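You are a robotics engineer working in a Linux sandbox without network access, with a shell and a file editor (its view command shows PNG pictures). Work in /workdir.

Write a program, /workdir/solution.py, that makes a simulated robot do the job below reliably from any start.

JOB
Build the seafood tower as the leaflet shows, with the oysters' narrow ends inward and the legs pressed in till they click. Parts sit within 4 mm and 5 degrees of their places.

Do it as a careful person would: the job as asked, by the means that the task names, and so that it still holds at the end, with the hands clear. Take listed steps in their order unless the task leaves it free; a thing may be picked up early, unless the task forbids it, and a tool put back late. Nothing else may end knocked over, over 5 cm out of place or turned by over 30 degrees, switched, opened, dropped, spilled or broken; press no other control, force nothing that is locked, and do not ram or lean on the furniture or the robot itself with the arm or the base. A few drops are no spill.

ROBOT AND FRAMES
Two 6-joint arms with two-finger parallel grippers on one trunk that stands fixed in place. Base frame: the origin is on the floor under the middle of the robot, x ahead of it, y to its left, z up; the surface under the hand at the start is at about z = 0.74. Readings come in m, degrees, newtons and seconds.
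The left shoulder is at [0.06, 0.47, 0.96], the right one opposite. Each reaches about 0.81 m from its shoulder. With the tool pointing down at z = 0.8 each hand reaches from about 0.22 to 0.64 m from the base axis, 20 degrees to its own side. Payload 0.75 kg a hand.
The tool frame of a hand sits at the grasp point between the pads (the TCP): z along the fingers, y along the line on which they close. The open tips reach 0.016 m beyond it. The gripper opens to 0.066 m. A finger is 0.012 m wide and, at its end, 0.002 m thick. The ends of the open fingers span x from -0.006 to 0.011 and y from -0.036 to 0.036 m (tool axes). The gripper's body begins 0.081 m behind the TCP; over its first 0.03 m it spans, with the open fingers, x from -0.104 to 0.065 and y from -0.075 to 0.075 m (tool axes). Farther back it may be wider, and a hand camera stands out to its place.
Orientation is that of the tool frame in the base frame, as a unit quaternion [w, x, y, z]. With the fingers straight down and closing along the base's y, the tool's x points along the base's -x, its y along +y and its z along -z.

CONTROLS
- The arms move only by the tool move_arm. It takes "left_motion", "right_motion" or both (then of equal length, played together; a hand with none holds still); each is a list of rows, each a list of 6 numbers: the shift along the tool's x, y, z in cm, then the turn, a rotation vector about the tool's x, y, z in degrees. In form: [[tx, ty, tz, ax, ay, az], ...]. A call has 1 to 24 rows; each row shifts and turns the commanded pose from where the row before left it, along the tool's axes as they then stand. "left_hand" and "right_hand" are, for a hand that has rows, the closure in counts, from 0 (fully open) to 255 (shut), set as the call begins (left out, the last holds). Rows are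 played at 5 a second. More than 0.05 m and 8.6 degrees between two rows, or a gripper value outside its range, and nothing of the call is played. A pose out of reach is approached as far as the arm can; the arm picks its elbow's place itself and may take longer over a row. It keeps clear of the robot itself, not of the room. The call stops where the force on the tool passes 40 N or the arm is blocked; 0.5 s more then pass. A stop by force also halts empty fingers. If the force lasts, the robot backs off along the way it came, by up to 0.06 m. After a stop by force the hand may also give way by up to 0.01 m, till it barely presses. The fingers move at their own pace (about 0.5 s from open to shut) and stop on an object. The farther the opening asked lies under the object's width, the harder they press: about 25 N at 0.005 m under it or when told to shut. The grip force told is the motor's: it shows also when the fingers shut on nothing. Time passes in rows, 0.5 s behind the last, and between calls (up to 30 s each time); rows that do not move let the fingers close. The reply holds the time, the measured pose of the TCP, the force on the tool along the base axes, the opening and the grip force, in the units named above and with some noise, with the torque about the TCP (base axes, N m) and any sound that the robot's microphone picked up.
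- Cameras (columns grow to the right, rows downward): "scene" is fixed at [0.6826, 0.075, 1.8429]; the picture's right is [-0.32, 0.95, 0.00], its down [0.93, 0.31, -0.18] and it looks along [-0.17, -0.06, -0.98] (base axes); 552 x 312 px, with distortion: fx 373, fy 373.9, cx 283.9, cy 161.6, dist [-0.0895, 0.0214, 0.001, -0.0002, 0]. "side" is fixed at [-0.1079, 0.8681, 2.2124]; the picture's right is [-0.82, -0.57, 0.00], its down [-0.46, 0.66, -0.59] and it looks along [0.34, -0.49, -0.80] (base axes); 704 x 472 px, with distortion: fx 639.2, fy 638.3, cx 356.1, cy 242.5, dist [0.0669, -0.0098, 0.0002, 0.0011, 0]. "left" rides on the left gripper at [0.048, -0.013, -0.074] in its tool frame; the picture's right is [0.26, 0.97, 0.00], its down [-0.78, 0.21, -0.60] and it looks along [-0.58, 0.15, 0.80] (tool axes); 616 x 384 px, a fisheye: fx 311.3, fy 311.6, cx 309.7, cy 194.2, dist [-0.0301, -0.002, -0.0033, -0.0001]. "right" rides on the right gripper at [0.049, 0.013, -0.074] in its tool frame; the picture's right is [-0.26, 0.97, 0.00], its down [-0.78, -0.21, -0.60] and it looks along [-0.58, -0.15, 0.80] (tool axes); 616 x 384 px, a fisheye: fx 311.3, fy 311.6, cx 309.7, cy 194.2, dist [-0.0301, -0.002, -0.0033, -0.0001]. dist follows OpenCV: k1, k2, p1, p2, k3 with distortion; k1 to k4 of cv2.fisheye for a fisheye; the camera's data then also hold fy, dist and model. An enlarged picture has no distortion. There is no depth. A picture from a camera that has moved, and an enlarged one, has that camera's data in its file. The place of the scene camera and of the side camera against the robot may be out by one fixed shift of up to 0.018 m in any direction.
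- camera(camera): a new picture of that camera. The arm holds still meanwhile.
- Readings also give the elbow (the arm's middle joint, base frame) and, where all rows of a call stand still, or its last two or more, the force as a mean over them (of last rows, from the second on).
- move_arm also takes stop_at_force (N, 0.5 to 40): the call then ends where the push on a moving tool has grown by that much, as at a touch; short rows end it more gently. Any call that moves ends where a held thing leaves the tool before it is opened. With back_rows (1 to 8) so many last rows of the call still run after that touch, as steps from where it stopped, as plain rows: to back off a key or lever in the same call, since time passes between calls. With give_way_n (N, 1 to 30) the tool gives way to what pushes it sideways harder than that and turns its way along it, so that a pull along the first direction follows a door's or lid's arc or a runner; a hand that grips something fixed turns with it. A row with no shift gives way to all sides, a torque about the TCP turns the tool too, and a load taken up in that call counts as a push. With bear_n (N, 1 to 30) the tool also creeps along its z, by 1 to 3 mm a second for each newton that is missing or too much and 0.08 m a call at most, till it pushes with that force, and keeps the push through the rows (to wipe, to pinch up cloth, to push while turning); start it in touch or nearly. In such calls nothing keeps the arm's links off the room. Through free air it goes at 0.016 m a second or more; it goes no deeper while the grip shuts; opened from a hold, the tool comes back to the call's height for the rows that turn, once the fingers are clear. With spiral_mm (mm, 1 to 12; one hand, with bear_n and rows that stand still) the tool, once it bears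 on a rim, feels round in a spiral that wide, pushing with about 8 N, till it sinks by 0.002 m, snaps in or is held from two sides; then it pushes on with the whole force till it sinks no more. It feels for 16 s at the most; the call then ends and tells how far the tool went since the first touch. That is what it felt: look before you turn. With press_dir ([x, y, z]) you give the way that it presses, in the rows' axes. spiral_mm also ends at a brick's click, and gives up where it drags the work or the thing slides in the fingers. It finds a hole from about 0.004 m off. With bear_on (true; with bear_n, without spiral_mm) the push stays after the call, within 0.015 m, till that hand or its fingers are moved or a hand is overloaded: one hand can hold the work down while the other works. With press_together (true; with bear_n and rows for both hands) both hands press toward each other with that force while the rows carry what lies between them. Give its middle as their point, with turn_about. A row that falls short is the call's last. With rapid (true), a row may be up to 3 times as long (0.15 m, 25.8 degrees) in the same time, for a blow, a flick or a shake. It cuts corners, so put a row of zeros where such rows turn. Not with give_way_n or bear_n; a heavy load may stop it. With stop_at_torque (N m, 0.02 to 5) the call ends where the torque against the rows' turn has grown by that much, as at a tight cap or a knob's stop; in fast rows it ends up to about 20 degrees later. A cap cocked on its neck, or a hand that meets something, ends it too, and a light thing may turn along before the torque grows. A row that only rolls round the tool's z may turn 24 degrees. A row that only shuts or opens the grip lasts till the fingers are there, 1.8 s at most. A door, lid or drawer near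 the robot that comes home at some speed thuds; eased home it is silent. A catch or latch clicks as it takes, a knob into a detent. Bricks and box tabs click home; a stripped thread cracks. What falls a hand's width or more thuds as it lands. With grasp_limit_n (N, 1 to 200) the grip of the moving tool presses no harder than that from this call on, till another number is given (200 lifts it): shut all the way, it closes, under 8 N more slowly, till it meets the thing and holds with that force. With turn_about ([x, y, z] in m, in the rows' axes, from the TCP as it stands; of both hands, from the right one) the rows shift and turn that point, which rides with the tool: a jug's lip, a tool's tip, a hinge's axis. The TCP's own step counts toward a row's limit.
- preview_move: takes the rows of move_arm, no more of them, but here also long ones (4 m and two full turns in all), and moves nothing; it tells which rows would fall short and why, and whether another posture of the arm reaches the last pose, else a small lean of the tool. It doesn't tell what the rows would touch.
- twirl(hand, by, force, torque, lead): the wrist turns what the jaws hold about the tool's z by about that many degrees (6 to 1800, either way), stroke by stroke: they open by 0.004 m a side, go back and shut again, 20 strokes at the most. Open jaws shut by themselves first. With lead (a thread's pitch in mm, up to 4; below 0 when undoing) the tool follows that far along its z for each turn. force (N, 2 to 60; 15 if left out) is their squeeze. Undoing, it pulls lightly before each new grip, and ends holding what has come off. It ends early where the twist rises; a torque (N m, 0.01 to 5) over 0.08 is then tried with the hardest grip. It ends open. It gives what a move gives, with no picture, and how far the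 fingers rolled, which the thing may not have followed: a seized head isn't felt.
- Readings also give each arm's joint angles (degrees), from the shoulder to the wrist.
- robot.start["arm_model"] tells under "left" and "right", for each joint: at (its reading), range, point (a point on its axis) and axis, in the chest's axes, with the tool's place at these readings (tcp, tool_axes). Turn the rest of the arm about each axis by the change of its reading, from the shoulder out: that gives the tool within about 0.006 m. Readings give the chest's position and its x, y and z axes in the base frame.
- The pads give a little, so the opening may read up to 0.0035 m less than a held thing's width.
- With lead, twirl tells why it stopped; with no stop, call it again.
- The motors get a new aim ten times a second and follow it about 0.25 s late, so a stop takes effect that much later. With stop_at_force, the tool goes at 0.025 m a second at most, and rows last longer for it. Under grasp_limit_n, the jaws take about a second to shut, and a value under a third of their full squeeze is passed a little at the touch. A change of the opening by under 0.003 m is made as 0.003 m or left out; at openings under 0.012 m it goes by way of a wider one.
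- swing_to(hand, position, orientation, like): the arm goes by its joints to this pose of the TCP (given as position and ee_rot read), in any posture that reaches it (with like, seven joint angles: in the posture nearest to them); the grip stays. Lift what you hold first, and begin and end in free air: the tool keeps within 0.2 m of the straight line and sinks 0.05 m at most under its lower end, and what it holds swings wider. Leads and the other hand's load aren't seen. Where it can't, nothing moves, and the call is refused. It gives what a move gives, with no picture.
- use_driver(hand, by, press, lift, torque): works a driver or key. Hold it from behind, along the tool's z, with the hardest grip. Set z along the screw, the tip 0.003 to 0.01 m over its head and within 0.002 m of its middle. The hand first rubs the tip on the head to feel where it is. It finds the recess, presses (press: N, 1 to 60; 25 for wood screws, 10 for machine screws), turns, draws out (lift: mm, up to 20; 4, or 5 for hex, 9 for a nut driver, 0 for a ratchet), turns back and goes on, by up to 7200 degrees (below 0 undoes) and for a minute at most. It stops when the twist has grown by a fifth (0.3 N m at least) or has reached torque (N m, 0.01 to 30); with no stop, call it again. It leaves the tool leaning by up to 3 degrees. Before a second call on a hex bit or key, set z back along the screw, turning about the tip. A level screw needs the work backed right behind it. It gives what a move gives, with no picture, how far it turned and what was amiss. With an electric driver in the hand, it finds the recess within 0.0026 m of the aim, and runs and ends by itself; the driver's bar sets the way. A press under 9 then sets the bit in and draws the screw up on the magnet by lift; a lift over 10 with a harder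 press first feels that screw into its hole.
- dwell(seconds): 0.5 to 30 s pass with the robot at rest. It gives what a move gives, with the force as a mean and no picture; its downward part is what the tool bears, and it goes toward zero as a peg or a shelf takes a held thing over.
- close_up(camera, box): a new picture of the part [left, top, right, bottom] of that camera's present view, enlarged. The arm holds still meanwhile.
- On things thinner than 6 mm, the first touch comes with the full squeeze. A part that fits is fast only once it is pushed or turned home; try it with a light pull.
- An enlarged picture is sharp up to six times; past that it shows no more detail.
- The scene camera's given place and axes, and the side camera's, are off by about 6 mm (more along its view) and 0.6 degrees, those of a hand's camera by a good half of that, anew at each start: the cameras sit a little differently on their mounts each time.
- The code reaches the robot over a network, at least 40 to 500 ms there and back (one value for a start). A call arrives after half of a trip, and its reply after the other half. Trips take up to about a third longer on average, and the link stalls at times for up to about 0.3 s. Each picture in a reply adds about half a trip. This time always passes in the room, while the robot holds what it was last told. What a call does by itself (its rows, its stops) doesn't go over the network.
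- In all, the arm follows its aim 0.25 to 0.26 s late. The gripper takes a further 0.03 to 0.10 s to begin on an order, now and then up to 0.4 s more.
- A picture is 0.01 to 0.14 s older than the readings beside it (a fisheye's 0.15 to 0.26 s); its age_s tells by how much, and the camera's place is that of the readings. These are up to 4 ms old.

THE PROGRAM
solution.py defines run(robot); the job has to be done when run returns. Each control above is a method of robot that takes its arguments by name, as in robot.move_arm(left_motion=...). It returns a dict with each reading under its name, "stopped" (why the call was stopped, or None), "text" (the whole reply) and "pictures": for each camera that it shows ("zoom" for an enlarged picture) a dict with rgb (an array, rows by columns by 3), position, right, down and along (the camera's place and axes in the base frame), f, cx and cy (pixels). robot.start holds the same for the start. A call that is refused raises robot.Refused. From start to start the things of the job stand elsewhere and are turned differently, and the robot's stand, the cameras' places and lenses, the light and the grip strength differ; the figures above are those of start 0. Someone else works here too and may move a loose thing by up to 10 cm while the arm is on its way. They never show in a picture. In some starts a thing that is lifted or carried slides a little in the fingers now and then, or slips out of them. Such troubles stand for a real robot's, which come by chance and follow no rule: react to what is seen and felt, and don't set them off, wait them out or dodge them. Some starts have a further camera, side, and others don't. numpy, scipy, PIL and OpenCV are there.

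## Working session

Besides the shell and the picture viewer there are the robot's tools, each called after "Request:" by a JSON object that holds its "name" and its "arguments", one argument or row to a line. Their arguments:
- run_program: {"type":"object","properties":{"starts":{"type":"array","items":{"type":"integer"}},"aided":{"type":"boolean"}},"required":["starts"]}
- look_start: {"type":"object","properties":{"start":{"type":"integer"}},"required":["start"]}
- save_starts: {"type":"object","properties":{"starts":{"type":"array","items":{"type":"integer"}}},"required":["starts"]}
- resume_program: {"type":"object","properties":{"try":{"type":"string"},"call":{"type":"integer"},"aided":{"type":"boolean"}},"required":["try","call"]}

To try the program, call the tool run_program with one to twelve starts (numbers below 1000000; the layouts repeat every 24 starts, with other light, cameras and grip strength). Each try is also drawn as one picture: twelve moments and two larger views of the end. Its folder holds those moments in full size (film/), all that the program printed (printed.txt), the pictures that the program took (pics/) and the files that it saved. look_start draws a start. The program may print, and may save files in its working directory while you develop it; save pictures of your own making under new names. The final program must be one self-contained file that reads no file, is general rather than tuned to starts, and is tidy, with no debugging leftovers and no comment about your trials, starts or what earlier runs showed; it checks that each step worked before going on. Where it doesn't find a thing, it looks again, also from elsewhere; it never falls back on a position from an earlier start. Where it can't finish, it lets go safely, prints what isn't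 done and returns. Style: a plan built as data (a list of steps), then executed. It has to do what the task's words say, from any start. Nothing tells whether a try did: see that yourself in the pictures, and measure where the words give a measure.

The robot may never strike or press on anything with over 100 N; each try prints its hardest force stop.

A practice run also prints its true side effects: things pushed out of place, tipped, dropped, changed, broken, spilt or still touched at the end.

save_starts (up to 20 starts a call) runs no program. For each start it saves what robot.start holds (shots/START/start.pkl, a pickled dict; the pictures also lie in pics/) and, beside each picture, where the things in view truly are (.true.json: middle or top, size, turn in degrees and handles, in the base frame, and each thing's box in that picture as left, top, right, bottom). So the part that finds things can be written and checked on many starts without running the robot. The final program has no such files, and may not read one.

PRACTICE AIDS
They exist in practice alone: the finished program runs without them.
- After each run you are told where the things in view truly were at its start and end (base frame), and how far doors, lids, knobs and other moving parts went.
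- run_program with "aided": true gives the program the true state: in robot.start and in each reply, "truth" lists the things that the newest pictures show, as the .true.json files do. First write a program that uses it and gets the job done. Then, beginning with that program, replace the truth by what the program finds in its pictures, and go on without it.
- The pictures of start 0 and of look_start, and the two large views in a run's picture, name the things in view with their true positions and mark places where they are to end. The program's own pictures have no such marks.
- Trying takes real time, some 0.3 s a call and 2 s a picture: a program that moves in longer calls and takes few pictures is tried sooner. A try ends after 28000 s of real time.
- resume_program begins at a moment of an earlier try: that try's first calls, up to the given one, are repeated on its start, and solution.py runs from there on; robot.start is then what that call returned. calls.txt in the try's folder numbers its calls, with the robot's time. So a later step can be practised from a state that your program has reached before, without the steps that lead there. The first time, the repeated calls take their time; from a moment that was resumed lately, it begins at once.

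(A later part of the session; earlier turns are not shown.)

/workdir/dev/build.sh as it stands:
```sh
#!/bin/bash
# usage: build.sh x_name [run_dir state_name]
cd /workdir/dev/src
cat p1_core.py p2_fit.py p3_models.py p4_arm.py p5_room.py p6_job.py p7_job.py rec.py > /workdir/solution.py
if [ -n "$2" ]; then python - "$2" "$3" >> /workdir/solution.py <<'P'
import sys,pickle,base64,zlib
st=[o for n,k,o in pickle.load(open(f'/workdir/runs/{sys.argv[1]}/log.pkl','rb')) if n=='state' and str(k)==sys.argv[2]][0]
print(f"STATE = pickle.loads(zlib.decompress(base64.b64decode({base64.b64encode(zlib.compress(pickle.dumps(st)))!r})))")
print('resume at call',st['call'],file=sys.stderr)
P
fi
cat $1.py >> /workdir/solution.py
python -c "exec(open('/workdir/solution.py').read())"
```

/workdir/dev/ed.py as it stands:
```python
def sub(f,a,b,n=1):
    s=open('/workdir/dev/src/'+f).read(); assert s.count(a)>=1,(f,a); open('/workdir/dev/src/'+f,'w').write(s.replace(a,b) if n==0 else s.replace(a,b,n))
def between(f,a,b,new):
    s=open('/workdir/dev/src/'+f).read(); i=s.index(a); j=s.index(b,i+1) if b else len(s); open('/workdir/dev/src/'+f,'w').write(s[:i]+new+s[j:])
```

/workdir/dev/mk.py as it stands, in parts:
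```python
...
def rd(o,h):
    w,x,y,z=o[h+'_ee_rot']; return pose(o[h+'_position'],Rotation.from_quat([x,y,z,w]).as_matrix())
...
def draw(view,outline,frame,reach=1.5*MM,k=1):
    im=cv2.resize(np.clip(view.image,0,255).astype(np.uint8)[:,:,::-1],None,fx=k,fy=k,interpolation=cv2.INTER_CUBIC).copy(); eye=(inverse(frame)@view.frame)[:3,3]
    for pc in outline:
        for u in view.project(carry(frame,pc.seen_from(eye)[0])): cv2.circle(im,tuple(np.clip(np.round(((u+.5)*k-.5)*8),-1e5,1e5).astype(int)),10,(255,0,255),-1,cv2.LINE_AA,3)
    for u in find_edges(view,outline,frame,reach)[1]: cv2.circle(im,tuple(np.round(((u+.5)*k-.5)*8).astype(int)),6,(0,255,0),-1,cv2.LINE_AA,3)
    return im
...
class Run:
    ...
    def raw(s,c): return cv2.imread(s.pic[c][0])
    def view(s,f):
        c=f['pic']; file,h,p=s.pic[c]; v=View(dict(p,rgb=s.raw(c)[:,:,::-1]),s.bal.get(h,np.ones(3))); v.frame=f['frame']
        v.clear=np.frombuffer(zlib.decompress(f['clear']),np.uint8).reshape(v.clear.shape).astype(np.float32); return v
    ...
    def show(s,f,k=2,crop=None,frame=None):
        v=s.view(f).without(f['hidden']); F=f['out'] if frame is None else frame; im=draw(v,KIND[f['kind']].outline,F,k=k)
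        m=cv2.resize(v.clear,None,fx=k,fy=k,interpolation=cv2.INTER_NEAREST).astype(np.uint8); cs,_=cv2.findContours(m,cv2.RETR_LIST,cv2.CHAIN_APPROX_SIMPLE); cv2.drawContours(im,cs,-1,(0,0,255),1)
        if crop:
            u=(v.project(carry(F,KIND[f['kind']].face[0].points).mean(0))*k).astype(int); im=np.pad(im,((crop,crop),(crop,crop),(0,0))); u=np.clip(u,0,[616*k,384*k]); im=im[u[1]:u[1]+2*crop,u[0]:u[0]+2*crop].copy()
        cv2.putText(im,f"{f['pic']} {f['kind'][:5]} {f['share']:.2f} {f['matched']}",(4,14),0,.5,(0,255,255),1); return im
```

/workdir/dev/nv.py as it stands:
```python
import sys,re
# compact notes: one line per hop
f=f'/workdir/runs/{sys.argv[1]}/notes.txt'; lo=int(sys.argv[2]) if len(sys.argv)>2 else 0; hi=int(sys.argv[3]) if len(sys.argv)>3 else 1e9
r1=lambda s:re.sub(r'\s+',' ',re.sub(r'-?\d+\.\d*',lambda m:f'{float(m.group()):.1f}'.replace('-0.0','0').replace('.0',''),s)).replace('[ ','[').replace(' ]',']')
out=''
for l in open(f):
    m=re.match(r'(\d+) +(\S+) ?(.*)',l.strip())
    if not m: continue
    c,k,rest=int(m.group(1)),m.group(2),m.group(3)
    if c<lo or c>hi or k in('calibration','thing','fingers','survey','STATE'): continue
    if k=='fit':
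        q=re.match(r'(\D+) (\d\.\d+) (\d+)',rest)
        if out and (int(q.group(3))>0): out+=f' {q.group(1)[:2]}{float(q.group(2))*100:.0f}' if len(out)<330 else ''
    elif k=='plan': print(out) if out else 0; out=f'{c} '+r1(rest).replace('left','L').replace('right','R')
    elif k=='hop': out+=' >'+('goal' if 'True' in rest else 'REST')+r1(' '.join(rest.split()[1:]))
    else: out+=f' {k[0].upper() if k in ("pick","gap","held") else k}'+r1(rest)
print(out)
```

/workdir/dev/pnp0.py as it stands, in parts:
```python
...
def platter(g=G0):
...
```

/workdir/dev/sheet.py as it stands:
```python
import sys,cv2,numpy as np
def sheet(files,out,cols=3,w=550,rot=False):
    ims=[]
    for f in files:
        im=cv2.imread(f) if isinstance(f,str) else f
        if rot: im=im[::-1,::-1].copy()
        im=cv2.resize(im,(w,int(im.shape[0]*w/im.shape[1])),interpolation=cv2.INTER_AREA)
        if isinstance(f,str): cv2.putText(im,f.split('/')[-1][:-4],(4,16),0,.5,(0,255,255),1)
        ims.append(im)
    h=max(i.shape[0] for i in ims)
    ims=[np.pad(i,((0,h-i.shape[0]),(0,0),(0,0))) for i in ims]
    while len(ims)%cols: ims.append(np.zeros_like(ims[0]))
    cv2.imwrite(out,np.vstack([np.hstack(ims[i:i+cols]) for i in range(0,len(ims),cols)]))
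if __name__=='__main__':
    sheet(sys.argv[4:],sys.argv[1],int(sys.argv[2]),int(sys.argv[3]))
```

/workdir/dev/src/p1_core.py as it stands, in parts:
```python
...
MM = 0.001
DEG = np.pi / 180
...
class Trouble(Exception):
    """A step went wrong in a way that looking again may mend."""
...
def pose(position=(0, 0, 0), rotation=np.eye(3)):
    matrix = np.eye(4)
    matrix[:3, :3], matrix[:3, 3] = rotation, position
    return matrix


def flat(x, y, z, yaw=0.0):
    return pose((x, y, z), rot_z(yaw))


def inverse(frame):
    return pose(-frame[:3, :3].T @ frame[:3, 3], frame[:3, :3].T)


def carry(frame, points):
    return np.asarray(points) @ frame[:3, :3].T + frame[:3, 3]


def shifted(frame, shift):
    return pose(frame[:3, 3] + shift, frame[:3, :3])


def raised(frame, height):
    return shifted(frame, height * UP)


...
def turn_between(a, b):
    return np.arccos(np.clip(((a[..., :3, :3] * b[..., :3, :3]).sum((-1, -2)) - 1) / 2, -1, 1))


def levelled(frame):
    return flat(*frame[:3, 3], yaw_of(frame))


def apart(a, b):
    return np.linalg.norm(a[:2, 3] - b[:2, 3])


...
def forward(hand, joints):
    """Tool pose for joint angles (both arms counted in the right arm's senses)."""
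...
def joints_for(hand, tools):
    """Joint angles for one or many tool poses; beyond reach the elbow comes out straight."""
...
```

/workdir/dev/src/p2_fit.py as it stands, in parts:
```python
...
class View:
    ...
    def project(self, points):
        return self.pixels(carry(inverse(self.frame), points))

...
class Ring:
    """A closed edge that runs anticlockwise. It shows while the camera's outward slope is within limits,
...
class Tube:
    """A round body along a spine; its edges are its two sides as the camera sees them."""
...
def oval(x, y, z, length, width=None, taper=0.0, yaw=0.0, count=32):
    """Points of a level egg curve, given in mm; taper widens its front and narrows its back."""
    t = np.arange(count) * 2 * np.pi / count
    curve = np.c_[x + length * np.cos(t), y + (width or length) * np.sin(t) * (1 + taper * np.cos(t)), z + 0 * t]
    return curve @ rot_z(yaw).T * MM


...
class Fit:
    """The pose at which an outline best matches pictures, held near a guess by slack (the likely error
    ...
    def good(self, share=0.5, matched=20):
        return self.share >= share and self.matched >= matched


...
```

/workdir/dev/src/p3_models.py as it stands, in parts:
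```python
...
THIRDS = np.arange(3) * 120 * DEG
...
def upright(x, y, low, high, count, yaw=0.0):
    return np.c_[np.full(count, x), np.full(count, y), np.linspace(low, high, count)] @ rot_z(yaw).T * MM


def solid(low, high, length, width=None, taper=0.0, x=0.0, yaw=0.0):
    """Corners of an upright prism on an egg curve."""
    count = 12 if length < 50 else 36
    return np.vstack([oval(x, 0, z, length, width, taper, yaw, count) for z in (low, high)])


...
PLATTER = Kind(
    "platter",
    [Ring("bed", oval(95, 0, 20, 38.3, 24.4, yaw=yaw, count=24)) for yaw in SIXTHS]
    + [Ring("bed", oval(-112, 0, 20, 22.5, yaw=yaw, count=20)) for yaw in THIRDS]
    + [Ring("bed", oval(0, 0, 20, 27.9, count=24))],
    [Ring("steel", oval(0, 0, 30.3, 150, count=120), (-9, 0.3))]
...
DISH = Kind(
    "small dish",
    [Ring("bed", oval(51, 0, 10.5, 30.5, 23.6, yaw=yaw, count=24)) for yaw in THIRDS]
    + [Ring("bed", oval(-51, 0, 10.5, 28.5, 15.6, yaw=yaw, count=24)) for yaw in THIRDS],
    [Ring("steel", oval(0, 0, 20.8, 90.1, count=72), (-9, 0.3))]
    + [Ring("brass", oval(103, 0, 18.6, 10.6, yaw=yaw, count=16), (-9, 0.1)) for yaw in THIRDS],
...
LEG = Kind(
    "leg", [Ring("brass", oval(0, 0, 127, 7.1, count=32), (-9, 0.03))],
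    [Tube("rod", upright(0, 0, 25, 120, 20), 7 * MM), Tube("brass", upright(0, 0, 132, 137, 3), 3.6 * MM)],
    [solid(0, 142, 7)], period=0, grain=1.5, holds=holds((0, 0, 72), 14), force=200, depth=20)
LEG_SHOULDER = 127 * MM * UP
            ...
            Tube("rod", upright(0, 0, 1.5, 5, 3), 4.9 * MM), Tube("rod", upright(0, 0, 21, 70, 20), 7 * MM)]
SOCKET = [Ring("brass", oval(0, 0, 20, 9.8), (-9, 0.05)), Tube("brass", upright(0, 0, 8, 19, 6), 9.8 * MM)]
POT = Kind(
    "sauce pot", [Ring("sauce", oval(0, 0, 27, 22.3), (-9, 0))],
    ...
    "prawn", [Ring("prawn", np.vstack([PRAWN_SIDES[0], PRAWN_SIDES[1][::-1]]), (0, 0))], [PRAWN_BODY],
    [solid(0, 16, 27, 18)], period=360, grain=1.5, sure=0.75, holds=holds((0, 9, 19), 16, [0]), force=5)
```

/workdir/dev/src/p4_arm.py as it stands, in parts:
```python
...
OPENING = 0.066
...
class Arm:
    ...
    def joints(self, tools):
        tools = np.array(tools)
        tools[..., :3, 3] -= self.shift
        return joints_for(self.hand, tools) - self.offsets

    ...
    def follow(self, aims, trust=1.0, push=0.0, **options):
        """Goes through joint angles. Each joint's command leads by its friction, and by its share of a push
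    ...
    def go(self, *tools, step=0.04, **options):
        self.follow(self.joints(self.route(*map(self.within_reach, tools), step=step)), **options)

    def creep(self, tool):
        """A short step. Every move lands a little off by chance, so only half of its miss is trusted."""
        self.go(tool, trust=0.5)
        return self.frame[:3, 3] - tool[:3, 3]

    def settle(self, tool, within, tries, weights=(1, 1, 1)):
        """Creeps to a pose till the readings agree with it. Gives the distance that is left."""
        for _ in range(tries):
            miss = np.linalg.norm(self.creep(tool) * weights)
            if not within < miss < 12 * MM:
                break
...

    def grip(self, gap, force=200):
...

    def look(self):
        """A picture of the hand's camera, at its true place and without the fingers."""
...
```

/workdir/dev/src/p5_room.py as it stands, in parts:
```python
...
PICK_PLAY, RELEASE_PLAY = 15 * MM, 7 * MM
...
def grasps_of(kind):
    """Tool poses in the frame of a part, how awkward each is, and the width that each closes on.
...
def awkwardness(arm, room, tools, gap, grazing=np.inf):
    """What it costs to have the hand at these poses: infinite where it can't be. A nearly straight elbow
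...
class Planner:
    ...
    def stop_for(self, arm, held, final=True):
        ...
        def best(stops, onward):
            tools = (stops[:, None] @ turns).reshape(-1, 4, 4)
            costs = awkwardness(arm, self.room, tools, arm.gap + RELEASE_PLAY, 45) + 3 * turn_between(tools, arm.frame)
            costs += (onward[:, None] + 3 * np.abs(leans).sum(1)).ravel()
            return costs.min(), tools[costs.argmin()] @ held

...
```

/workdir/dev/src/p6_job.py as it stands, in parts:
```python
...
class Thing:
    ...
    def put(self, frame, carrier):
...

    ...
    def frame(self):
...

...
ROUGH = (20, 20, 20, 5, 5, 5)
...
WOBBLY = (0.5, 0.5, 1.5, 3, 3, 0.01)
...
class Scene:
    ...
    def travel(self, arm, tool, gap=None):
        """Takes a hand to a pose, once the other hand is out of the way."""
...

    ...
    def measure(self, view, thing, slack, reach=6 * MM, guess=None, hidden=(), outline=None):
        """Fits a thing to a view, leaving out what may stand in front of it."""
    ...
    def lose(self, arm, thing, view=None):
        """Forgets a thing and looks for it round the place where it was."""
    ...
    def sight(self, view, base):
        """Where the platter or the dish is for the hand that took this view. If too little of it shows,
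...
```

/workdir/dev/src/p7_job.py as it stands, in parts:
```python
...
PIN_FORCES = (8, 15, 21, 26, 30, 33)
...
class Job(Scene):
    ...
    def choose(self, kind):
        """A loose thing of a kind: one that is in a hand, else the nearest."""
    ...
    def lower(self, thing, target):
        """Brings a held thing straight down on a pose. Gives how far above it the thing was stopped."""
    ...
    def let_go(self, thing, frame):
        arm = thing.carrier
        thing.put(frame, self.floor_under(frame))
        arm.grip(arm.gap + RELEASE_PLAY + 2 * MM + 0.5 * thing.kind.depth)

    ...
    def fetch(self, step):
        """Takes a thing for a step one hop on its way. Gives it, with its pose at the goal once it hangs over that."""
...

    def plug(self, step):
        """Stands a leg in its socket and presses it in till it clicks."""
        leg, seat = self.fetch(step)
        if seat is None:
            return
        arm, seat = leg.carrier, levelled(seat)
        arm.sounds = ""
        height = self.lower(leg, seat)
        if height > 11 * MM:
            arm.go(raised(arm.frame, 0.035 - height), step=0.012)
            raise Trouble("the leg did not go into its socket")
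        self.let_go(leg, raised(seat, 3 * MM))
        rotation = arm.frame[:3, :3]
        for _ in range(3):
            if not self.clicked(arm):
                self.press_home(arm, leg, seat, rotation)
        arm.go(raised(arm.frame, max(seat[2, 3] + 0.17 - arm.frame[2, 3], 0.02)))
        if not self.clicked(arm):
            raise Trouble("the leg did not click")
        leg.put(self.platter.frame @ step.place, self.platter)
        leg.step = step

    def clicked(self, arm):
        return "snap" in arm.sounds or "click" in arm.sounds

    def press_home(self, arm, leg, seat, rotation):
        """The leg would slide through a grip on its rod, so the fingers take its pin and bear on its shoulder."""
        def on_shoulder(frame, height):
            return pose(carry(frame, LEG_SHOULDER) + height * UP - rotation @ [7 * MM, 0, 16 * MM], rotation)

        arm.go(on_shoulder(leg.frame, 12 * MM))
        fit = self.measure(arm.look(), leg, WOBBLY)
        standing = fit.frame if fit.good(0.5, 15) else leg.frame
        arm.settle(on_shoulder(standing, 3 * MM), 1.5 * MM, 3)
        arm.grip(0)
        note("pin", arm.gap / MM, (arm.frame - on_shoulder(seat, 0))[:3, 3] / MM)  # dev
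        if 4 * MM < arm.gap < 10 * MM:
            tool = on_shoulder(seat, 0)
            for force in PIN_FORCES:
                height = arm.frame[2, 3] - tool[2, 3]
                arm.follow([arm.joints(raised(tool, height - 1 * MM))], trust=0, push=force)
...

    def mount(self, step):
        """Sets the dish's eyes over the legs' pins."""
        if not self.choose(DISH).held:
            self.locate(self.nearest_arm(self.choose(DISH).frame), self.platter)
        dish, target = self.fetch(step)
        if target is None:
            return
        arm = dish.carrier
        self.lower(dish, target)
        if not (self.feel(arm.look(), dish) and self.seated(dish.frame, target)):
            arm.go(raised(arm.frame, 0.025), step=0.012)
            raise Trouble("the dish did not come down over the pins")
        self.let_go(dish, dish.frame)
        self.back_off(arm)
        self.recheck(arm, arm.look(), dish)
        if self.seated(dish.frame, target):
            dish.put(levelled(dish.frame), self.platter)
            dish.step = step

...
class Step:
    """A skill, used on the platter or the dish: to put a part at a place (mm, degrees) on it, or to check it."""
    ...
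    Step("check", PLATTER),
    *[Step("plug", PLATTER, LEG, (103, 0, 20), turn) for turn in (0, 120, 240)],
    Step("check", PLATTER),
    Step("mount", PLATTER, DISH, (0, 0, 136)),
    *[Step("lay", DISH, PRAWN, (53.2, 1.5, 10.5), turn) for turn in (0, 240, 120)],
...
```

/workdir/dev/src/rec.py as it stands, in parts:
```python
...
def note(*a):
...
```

View /workdir/viz/a.png

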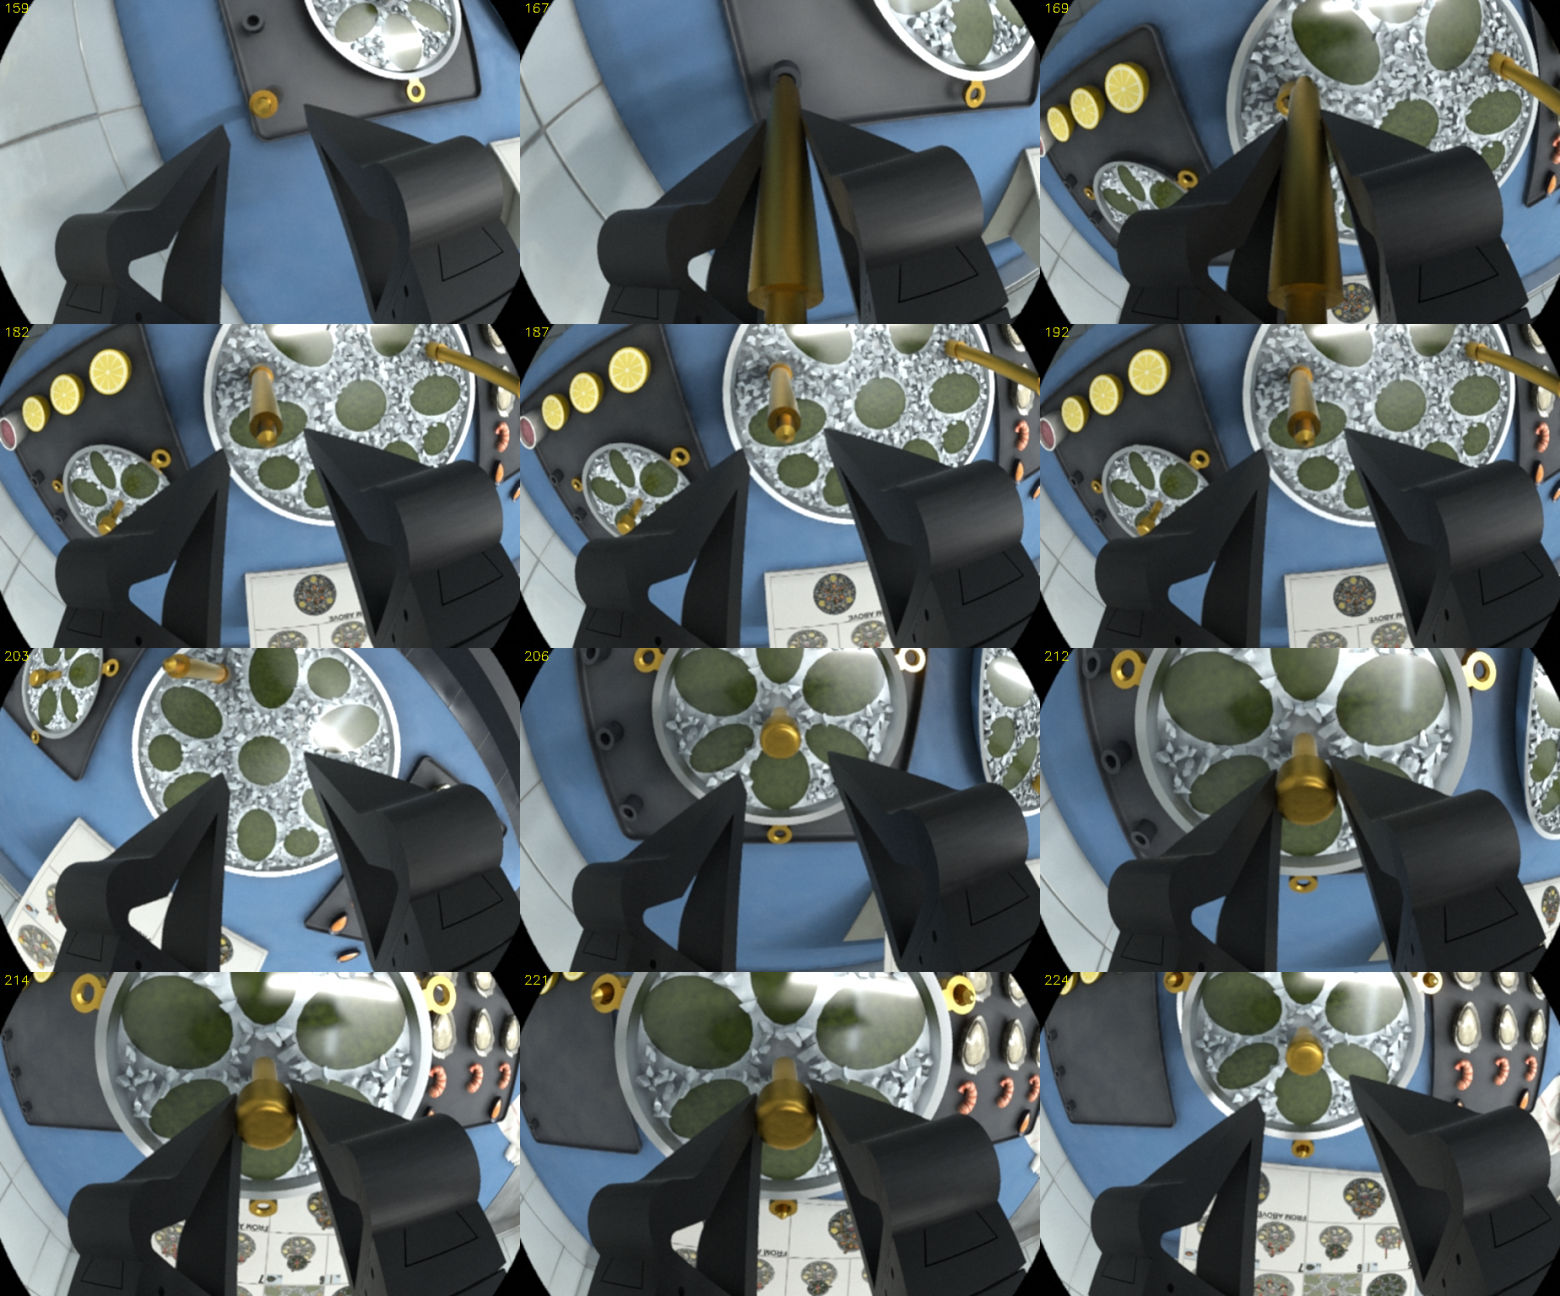

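```bash
cd /workdir/dev; cat > t_a.py <<'P'
from mk import *
R=Run('021_start9')
fs={}
for f in R.fits: fs.setdefault(f['pic'],f)
ims=[]
for c in (203,182,192,145):
    v=R.view(fs[c]); P=Fit([v],PLATTER.outline,flat(.4,-.05,.74,fs[203]['out'][1,0]),ROUGH,8*MM); print(c,P.share,P.frame[:3,3]*1000)
    for yaw in THIRDS:
        G=P.frame@flat(0,0,0,yaw)@flat(.103,0,.020)
        F=Fit([v],LEG.outline,G,(.3,.3,5,1,1,.01),4*MM)
        if F.matched>25:
            print('  ',yaw/DEG,F.share,F.matched,(inverse(G)@F.frame)[:3,3]*1000)
            im=draw(v,LEG.outline,G,k=5); u=(v.project(carry(G,[0,0,.12]))*5).astype(int); im=np.pad(im,((250,250),(250,250),(0,0))); u=np.clip(u,0,[616*5,384*5]); ims.append(im[u[1]:u[1]+500,u[0]:u[0]+500])
sheet(ims,'/workdir/viz/a.png',3,500)
P
OMP_NUM_THREADS=1 python t_a.py
```

```text
203 0.8906882591093117 [406.56 -53.5  740.11]
   239.99999999999997 0.8518518518518519 46 [ 0.04 -0.01 -1.95]
182 0.8365384615384616 [406.51 -53.28 740.83]
   119.99999999999999 0.6923076923076923 27 [ 0.03  0.01 -0.05]
   239.99999999999997 0.7843137254901961 40 [-0.08 -0.02 -0.61]
192 0.8269230769230769 [406.68 -53.54 740.7 ]
   119.99999999999999 0.717948717948718 28 [ 0.02  0.01 -0.03]
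   239.99999999999997 0.78 39 [-0.08 -0.   -1.75]
145 0.8686868686868687 [406.76 -54.12 740.24]
   0.0 0.819672131147541 50 [ 0.02  0.04 -1.92]
   119.99999999999999 0.640625 41 [ 0.01 -0.02 -0.71]
```

```bash
cd /workdir/dev; python - <<'P'
from ed import *
sub('p3_models.py','"leg", [Ring("brass", oval(0, 0, 127, 7.1, count=32), (-9, 0.03))],','"leg", [Ring("brass", oval(0, 0, 127, 7.25, count=48), (-9, 0.03))],')
sub('p3_models.py','SOCKET = [Ring("brass", oval(0, 0, 20, 9.8), (-9, 0.05)), Tube("brass", upright(0, 0, 8, 19, 6), 9.8 * MM)]\n','')
sub('p3_models.py','''[solid(0, 16, 27, 18)], period=360, grain=1.5, sure=0.75, holds=holds((0, 9, 19), 16, [0]), force=5)''',
'''[solid(0, 16, 27, 18)], period=360, grain=1.5, sure=0.75, force=5,
    holds=holds((0, 1.5, 19), 32, [3]) + holds((0, 0, 19), 52, [90], 60))''')
sub('p5_room.py','arm.gap + RELEASE_PLAY, 45) + 3 * turn_between(tools, arm.frame)\n            costs += (onward[:, None] + 3 * np.abs(leans).sum(1)).ravel()',
 'arm.gap + RELEASE_PLAY, 45)\n            turn = turn_between(tools, arm.frame)\n            costs += 3 * turn + 8 * (turn > 9 * DEG) + (onward[:, None] + 3 * np.abs(leans).sum(1)).ravel()')
sub('p7_job.py','arm.grip(arm.gap + RELEASE_PLAY + 2 * MM + 0.5 * thing.kind.depth)','arm.grip(OPENING if thing.kind.depth else arm.gap + RELEASE_PLAY + 2 * MM)')
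between('p7_job.py','    def plug(self, step):','    def mount(self','''    def plug(self, step):
        """Stands a leg in its socket and presses it in till it clicks."""
        leg, seat = self.choose(LEG), self.platter.frame @ step.place
        if leg.held or apart(leg.frame, seat) > 8 * MM:
            leg, seat = self.fetch(step)
            if seat is None:
                return
            self.insert(leg, levelled(seat))
        firm_presses = 0
        for _ in range(4):
            if not any("snap" in arm.sounds or "click" in arm.sounds for arm in self.arms) and firm_presses < 2:
                firm_presses += self.press(leg)
            else:
                leg.put(self.platter.frame @ step.place, self.platter)
                leg.step = step
                return
        raise Trouble("the leg did not click")

    def insert(self, leg, seat):
        arm = leg.carrier
        for each in self.arms:
            each.sounds = ""
        height = self.lower(leg, seat)
        if height > 11 * MM:
            arm.go(raised(arm.frame, 0.035 - height), step=0.012)
            raise Trouble("the leg did not go into its socket")
        self.let_go(leg, raised(seat, 2 * MM))

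    def press(self, leg):
        """The leg would slide through a grip on its rod, so the fingers take its pin and bear on its shoulder.
        Tells whether it bore the full force."""
        def on_shoulder(frame, rotation):
            return pose(carry(frame, LEG_SHOULDER) - rotation @ [(3 - 7 * rotation[2, 0]) * MM, 0, 16 * MM], rotation)

        grasps, strain, _ = grasps_of(LEG)
        tools, room = np.array([on_shoulder(leg.frame, grasp[:3, :3]) for grasp in grasps]), self.room(leg)
        costs = np.array([awkwardness(arm, room, tools, OPENING / 2) + strain / 2 + 3 * turn_between(tools, arm.frame)
                          + 20 * arm.parked for arm in self.arms])
        if np.isinf(costs.min()):
            raise Trouble("the leg's top is out of reach")
        hand, choice = divmod(costs.argmin(), len(tools))
        arm, rotation = self.arms[hand], tools[choice, :3, :3]
        note("presser", arm.hand, round(np.arcsin(rotation[2, 0]) / DEG), costs.min())  # dev
        self.travel(arm, raised(tools[choice], 25 * MM), OPENING / 2)
        view = arm.look()
        upright_leg = self.sight(view, self.platter) @ leg.local
        fit = self.measure(view, leg, WOBBLY, guess=upright_leg)
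        if not fit.good(0.4, 15):
            self.lose(arm, leg, view)
            raise Trouble("the leg does not stand in its socket")
        arm.creep(raised(on_shoulder(fit.frame, rotation), 10 * MM))
        arm.settle(raised(on_shoulder(fit.frame, rotation), 3 * MM), 1.5 * MM, 3)
        arm.grip(0)
        tool, force = on_shoulder(upright_leg, rotation), 0
        note("pin", arm.gap / MM, (arm.frame - tool)[:3, 3] / MM)  # dev
        if 4 * MM < arm.gap < 10 * MM:
            for force in PIN_FORCES:
                height = arm.frame[2, 3] - tool[2, 3]
                arm.follow([arm.joints(raised(tool, height - 1 * MM))], trust=0, push=force)
                note("press", force, (arm.frame - tool)[:3, 3] / MM, arm.force[2])  # dev
                if arm.sounds or height < -9 * MM or arm.force[2] > 33:
                    break
            force = arm.force[2]
            arm.follow([arm.joints(raised(tool, arm.frame[2, 3] - tool[2, 3]))], trust=0)
            note("off", (arm.frame - tool)[:3, 3] / MM, arm.force[2])  # dev
        arm.grip(OPENING / 2)
        return force > 28

''')
sub('p7_job.py','Step("plug", PLATTER, LEG, (103, 0, 20), turn)','Step("plug", PLATTER, LEG, (103, 0, 18), turn)')
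sub('p7_job.py','Step("mount", PLATTER, DISH, (0, 0, 136))','Step("mount", PLATTER, DISH, (0, 0, 131))')
P
./build.sh x_top 021_start9 224
```

```text
resume at call 224
```

Request:
{"name": "resume_program", "arguments": {
  "try": "021_start9",
  "call": 224,
  "aided": true
}}

```text
start 9: the program ran to its end; ended at 687 s after 170 calls; force stops 0; side effects: none; picture: runs/022_start9/film.png
truly, at the start (base frame, m): large ice platter middle [0.398, -0.05, 0.76], turned -90.0 degrees; oyster middle [0.276, 0.323, 0.755], turned 17.0 degrees; oyster middle [0.293, 0.242, 0.755], turned 5.0 degrees; oyster middle [0.311, 0.16, 0.755], turned 15.0 degrees; oyster middle [0.366, 0.342, 0.755], turned 8.0 degrees; oyster middle [0.383, 0.261, 0.755], turned 20.0 degrees; oyster middle [0.401, 0.18, 0.755], turned 9.0 degrees; lemon half middle [0.295, -0.274, 0.755], turned -94.0 degrees; lemon half middle [0.291, -0.34, 0.755], turned -94.0 degrees; lemon half middle [0.287, -0.405, 0.755], turned -94.0 degrees; sauce pot middle [0.282, -0.471, 0.761], turned -94.0 degrees; small ice dish middle [0.46, -0.353, 0.777], turned -94.0 degrees; prawn middle [0.443, 0.361, 0.753], turned 18.0 degrees; mussel middle [0.509, 0.372, 0.753], turned 6.0 degrees; prawn middle [0.461, 0.279, 0.753], turned 7.0 degrees; mussel middle [0.614, 0.318, 0.749], turned -23.0 degrees
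truly, at the end (base frame, m): large ice platter middle [0.4, -0.047, 0.76], turned -90.0 degrees; oyster middle [0.276, 0.323, 0.755], turned 17.0 degrees; oyster middle [0.293, 0.242, 0.755], turned 5.0 degrees; oyster middle [0.311, 0.16, 0.755], turned 15.0 degrees; oyster middle [0.366, 0.342, 0.755], turned 8.0 degrees; oyster middle [0.383, 0.261, 0.755], turned 20.0 degrees; oyster middle [0.401, 0.18, 0.755], turned 9.0 degrees; lemon half middle [0.295, -0.274, 0.755], turned -94.0 degrees; lemon half middle [0.291, -0.34, 0.755], turned -94.0 degrees; lemon half middle [0.287, -0.405, 0.755], turned -94.0 degrees; sauce pot middle [0.282, -0.471, 0.761], turned -94.0 degrees; small ice dish middle [0.411, -0.048, 0.904], turned -90.0 degrees; prawn middle [0.371, -0.002, 0.892], turned 120.0 degrees; mussel middle [0.349, -0.047, 0.892], turned 180.0 degrees; prawn middle [0.375, -0.094, 0.892], turned -119.0 degrees; mussel middle [0.425, -0.003, 0.892], turned 60.0 degrees
lay mussel at 300 degrees on the small dish: the mussel was not where it had been
lay mussel at 300 degrees on the small dish: the right arm stopped in row 4 (right hand): the held thing left the tool; the commanded pose is now the measured one
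```

```bash
cd /workdir/dev; python nv.py 022_start9 | cut -c1-900
```

```text
224 prawn L 30 5 20.4 52.5 pr94 P1.6 G29.6 pr100 H[1.6 -3.6 0.9] [-1.4 -0.9 -0.1] >goal24.4 pr95 H[0 -0.1 -0.4] [-0.1 0.1 -0.1] >goal16.2 sm41 place1.4 [-0.2 -1.3 0.7] sm72 pr83 resultpr [-0.8 -0.3 0.1] [0 -0.1 0.1]
245 prawn L 30 -5 20.4 52.5 pr96 P1.3 G30 pr95 H[1 2 0.7] [1 -0.8 -1.1] >goal41.6 pr93 H[-0.2 0 0.1] [-0.2 0.7 -0.9] >goal24 sm57 place1.2 [0.4 -0.1 1.1] sm70 pr96 resultpr [-0.8 0.3 0.2] [0 -0.1 -0.3]
266 prawn L 0 0 0 1.6 pr96 P0.9 G30.8 pr95 H[0.6 -1.9 -0.1] [-0.1 1.5 0.1] >goal17.4 pr89 H[-0.3 0 -0.5] [0.5 1.1 -0.5] >goal7.1 sm49 place0.5 [-0.3 -0.1 2.7] sm59 pr96 resultpr [1.2 -0.3 -0.5] [0 0.2 0.3] pr93 pr91 pr94 resultpr [1.4 -0.5 -0.5] [0 0.3 0.2] pr94 resultpr [-0.5 -0.3 -0.1] [0 -0.1 0.8] pr94 resultpr [-0.6 0.5 0.3] [0.1 -0.2 1.6]
290 mussel L -30 0 13.5 35.4 mu68 P0.5 G25.7 mu78 H[0.7 -0.7 0.2] [-0.2 -0.1 0.9] >goal21.3 mu88 mu88 mu40 mu67 mu76 mu40 mu83 mu82 mu56 mu35 mu35 mu32 mu61 mu32 mu38 mu27 mu82 mu61 mu50 mu94 mu23 mu74 mu75 mu50 mu40 mu58 mu38 mu76 mu38 mu32 mu21 H[12.1 3.8 -7.7] [8.7 -21.1 -15.2] >REST97.9 [0.2 0.1 0.7] mu49 mu50 mu36 mu40 mu36 H[-3.7 -3 6.7] [-4.4 17.3 12] >goal30.6 H[-0.6 0 0.1] [0 -0.1 -0.6] >goal18.5 place0.8 [0.9 0.4 1.1] TROUBLEthe mussel was not where it had been
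322 mussel R 5 0 7 14 mu69 P0.8 G30 >>stopped in row 4 (right hand): the held thing left the tool; the commanded pose is now the measured one TROUBLEthe right arm stopped in row 4 (right hand): the held thing left the tool; the commanded pose is now the measured one >goal6 mu21 mu23 mu28 mu17 mu22 mu27 mu10 mu41 mu22 mu25 mu23 mu26 H[-1.8 0.6 -9.9] [0.4 1.5 -2] >goal0.1 place1.5 [0.8 0.9 0.2] resultmu [0.2 0.6 1] [-0.1 0 1.1]
340 mussel L 0 -5 9.8 28.5 mu81 P1.9 G25.7 mu73 H[0.5 -0.6 -0.5] [-0.6 0.5 -0.8] >goal26.4 mu93 H[0.8 0.2 0] [0 -0.3 -1.3] >goal16.6 sm89 place1.1 [0 -0.2 1.4] sm80 mu92 resultmu [0.5 0.2 0.6] [-0.1 0 -0.2]
361 mussel L 5 0 1 13.3 mu77 P1 G25.4 mu71 H[1.8 -1.3 0] [-0.7 -0.5 -0.1] >goal24.6 mu76 H[0.3 -0.1 -0.2] [-0.4 -0.1 0] >goal6.2 sm92 place0.5 [0.3 -0.4 0.5] sm73 mu58 resultmu [0.7 -0.4 -0.4] [-0.1 0 -0.8] pr92 resultpr [0 -0.5 -0.1] [0 -0.2 0.8] pr93 resultpr [-0.5 0.6 0.2] [0.1 -0.2 0.8] pr92 resultpr [1.5 -0.1 0.1] [0 0.2 0.7] resultmu [0.5 -0.6 0.1] [-0.1 0 0.1] resultmu [0.1 0.5 0.7] [-0.1 -0.1 0] resultmu [0.4 0.1 1.3] [0 -0.2 0.5] ENDreal 301.9 cpu 10.1
```

View /workdir/runs/022_start9/film.png

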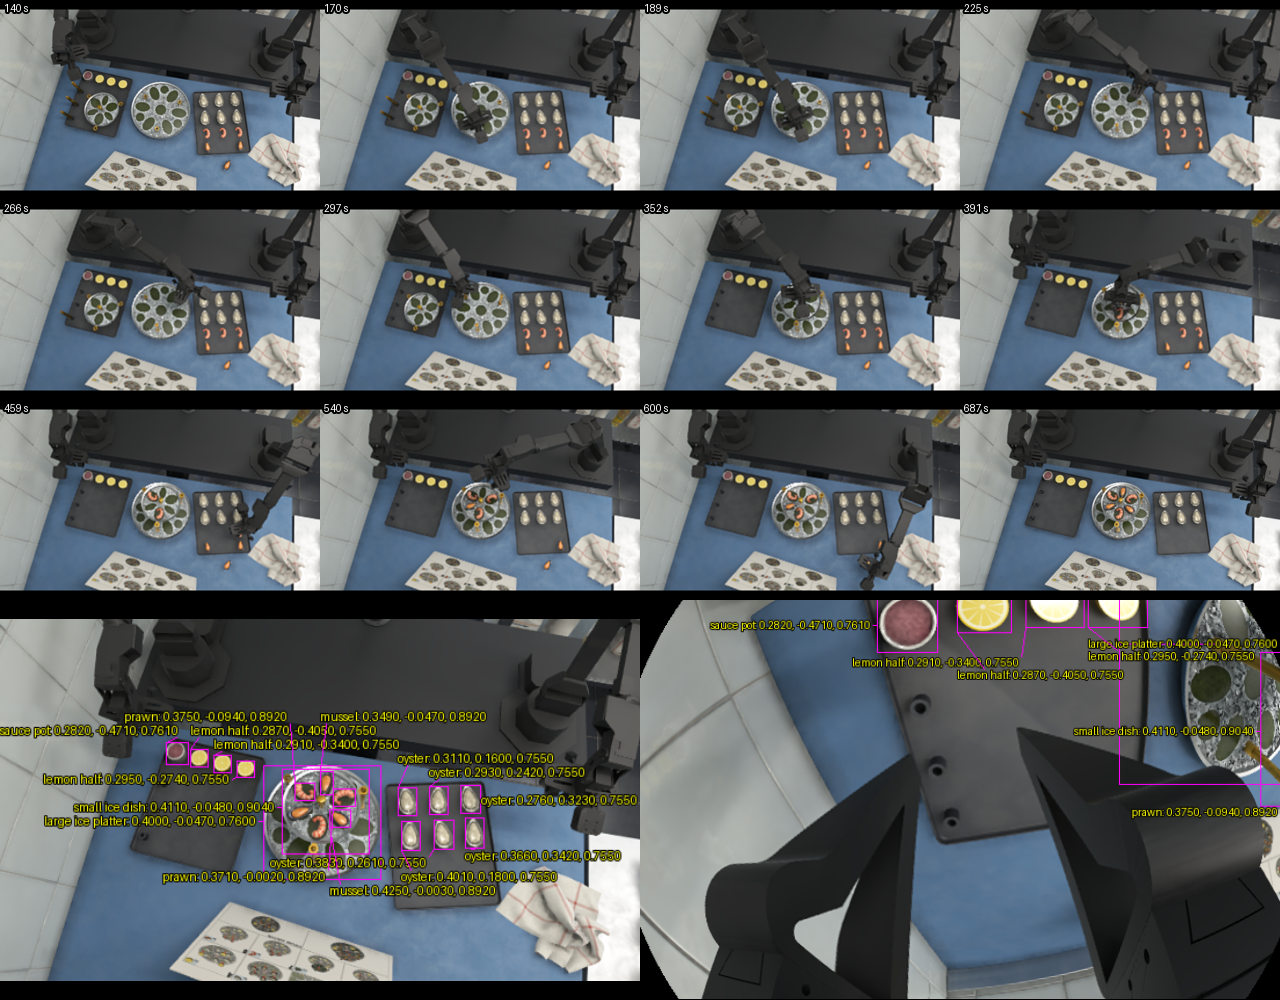

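```bash
cd /workdir/dev; cat > seq.py <<'P'
"""python seq.py RUN lo hi [crop] : pictures with the best fit of a small part drawn in"""
from mk import *
R=Run(sys.argv[1]); lo,hi=int(sys.argv[2]),int(sys.argv[3]); crop=int(sys.argv[4]) if len(sys.argv)>4 else 0
ims=[]
for c in [c for c in R.pic if lo<=c<=hi][:12]:
    fs=[f for f in R.fits if f['pic']==c]; small=[f for f in fs if f['kind'] not in('platter','small dish')] or fs
    if small:
        f=max(small,key=lambda f:f['matched']) if small[0]['share']<.6 else small[0]
        im=R.show(f,k=2,crop=crop or None); im=cv2.resize(im,None,fx=.5,fy=.5,interpolation=cv2.INTER_AREA) if not crop else im
        cv2.putText(im,f"{c} {f['kind'][:5]} {f['share']:.2f} {f['matched']}",(4,im.shape[0]-6),0,.55,(0,255,255),1)
    else:
        im=R.raw(c); cv2.putText(im,str(c),(4,14),0,.5,(0,255,255),1)
        if crop: im=im[:,116:500]
    ims.append(im)
sheet(ims,'/workdir/viz/a.png',4 if crop else 3,380 if crop else 520)
P
OMP_NUM_THREADS=1 python seq.py 022_start9 291 341 190; grep -E "^(29[0-9]|3[0-3][0-9]) " /workdir/runs/022_start9/notes.txt | grep -v " fit " | cut -c1-170
```

```text
290 result pr [-0.53 -0.35 -0.11] [-0.04 -0.15  0.82]
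290 result pr [-0.57  0.45  0.28] [ 0.06 -0.23  1.55]
290 STATE 290
290 plan mussel left -30 0 13.50 35.42
297 pick 0.48
298 gap 25.70
300 held [ 0.68 -0.71  0.22] [-0.18 -0.07  0.88]
300 hop True 21.31
303 held [12.09  3.83 -7.74] [  8.66 -21.11 -15.23]
303 hop False 97.91 [0.25 0.07 0.74]
306 held [-3.7  -2.95  6.66] [-4.43 17.28 11.99]
306 hop True 30.60
309 held [-0.61  0.02  0.06] [-0.02 -0.11 -0.63]
309 hop True 18.50
312 place 0.82 [0.92 0.43 1.15]
322 TROUBLE the mussel was not where it had been
322 STATE 322
322 plan mussel right 5 0 7.00 14.00
329 pick 0.83
330 gap 30.00
331   >> stopped in row 4 (right hand): the held thing left the tool; the commanded pose is now the measured one
331 TROUBLE the right arm stopped in row 4 (right hand): the held thing left the tool; the commanded pose is now the measured one
332 STATE 332
332 hop True 6.02
334 held [-1.77  0.56 -9.87] [ 0.38  1.52 -2.  ]
334 hop True 0.13
337 place 1.47 [0.78 0.91 0.22]
```

View /workdir/viz/a.png

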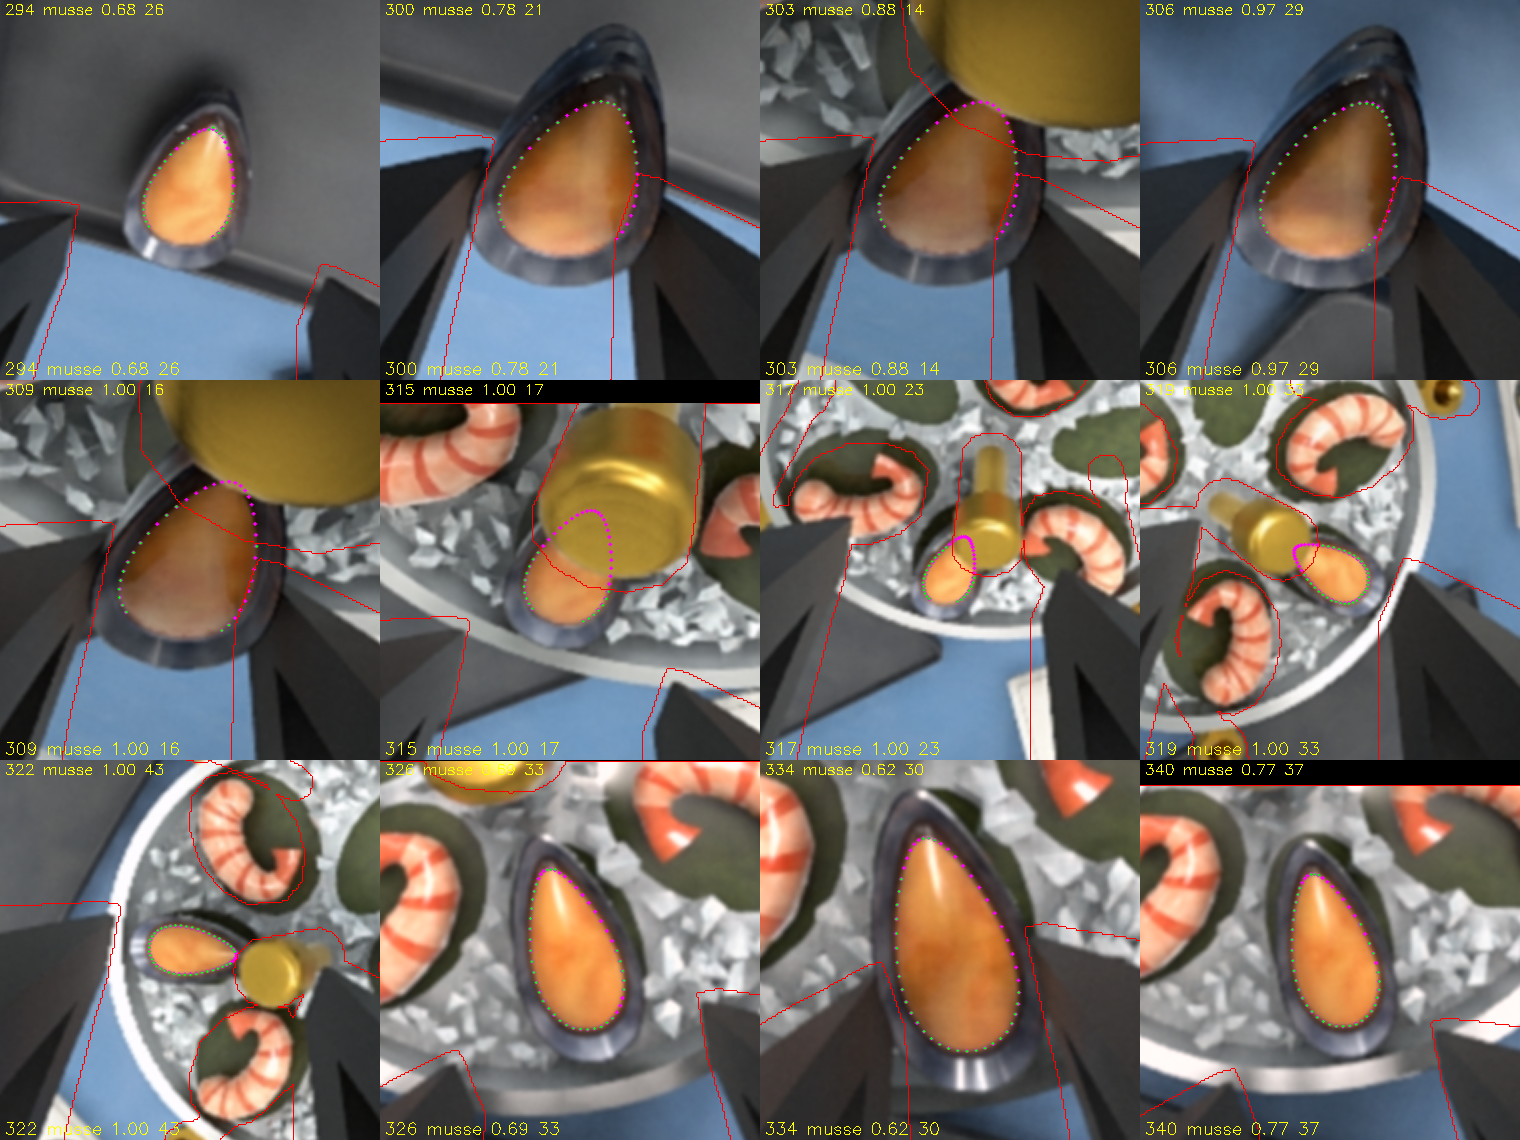

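```bash
cd /workdir/dev; cat > cl.py <<'P'
"""python cl.py RUN lo hi: calls"""
from mk import *
R=Run(sys.argv[1]); lo,hi=int(sys.argv[2]),int(sys.argv[3])
st=[o for n,k,o in R.log if n=='state'][-1]; A={a['hand']:a for a in st['arms']}
def true(o,h): a=A[h]; return shifted(forward(h,joints_for(h,rd(o,h))+a['offsets']),a['shift'])
np.set_printoptions(precision=1)
for c in range(lo,hi+1):
    if c not in R.calls: continue
    n,k,o=R.calls[c]
    if n=='move_arm':
        h='left' if 'left_motion' in k else 'right'; T=true(o,h)
        print(c,'%.1f'%o['t'],h[0],len(k[h+'_motion']),T[:3,3]*1000,(joints_for(h,rd(o,h))/DEG).round().astype(int),o[h+'_force'],'%.1f'%(o[h+'_finger_gap']*1000),o[h+'_grip_force'],k.get(h+'_hand',''),o.get('heard',''),o['stopped'] or '')
    else: print(c,n)
P
OMP_NUM_THREADS=1 python cl.py 022_start9 296 300;OMP_NUM_THREADS=1 python cl.py 022_start9 326 340
```

```text
296 496.6 l 4 [553.9 204.7 774.6] [-37  43  87  40  37 -80] [-3.8, 2.0, 2.2] 42.5 0.1   
297 498.1 l 4 [558.6 206.3 767.1] [-37  44  86  40  37 -80] [-3.6, 2.2, 1.5] 42.5 0.0   
298 500.1 l 1 [559.4 205.8 767.5] [-37  44  85  40  37 -80] [-2.6, 1.8, 2.1] 25.7 8.4 255  
299 502.0 l 6 [560.4 206.6 795.9] [-37  41  85  38  40 -77] [0.5, 0.2, -3.4] 25.7 8.8   
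300 camera
326 camera
327 564.2 r 4 [ 434.1 -101.5  929.5] [44 37 60  3 84 99] [1.3, 1.0, 1.7] 42.1 0.0   
328 565.8 r 4 [ 433.5 -101.6  913.8] [44 37 62  3 81 99] [1.6, 0.6, 1.8] 42.1 0.0   
329 567.2 r 4 [ 433.2 -102.3  905.1] [44 38 63  3 80 99] [-0.7, -0.9, 1.3] 42.1 0.1   
330 569.1 r 1 [ 433.9 -102.2  904.3] [44 38 63  3 79 99] [1.4, 0.7, 0.2] 30.0 6.7 255  
331 570.5 r 6 [ 433.2 -102.4  926.2] [44 37 61  3 83 99] [-0.2, 0.0, -2.3] 25.7 7.7   stopped in row 4 (right hand): the held thing left the tool; the commanded pose is now the measured one
332 dwell
333 575.4 r 12 [ 434.4 -103.1  925.5] [44 37 62  3 82 99] [0.0, -0.4, 1.0] 25.7 7.7   
334 camera
335 577.5 r 4 [ 437.4 -108.1  922.1] [44 37 61  1 84 97] [-4.3, -2.9, -0.3] 25.7 8.7   
336 579.0 r 4 [ 437.5 -105.9  920.1] [44 37 61  1 82 97] [2.1, 1.4, 0.7] 25.7 8.5   
337 580.5 r 4 [ 437.2 -105.7  914. ] [44 38 62  1 82 97] [2.3, 2.6, 8.9] 25.7 8.7   
338 581.5 r 1 [ 437.  -106.2  912. ] [44 38 62  1 82 97] [0.8, 0.5, 1.3] 34.7 0.0 121  
339 583.6 r 7 [ 439.4 -109.5  964.5] [44 37 53  1 91 97] [-0.4, 0.3, -2.8] 34.7 0.0   
340 camera
```

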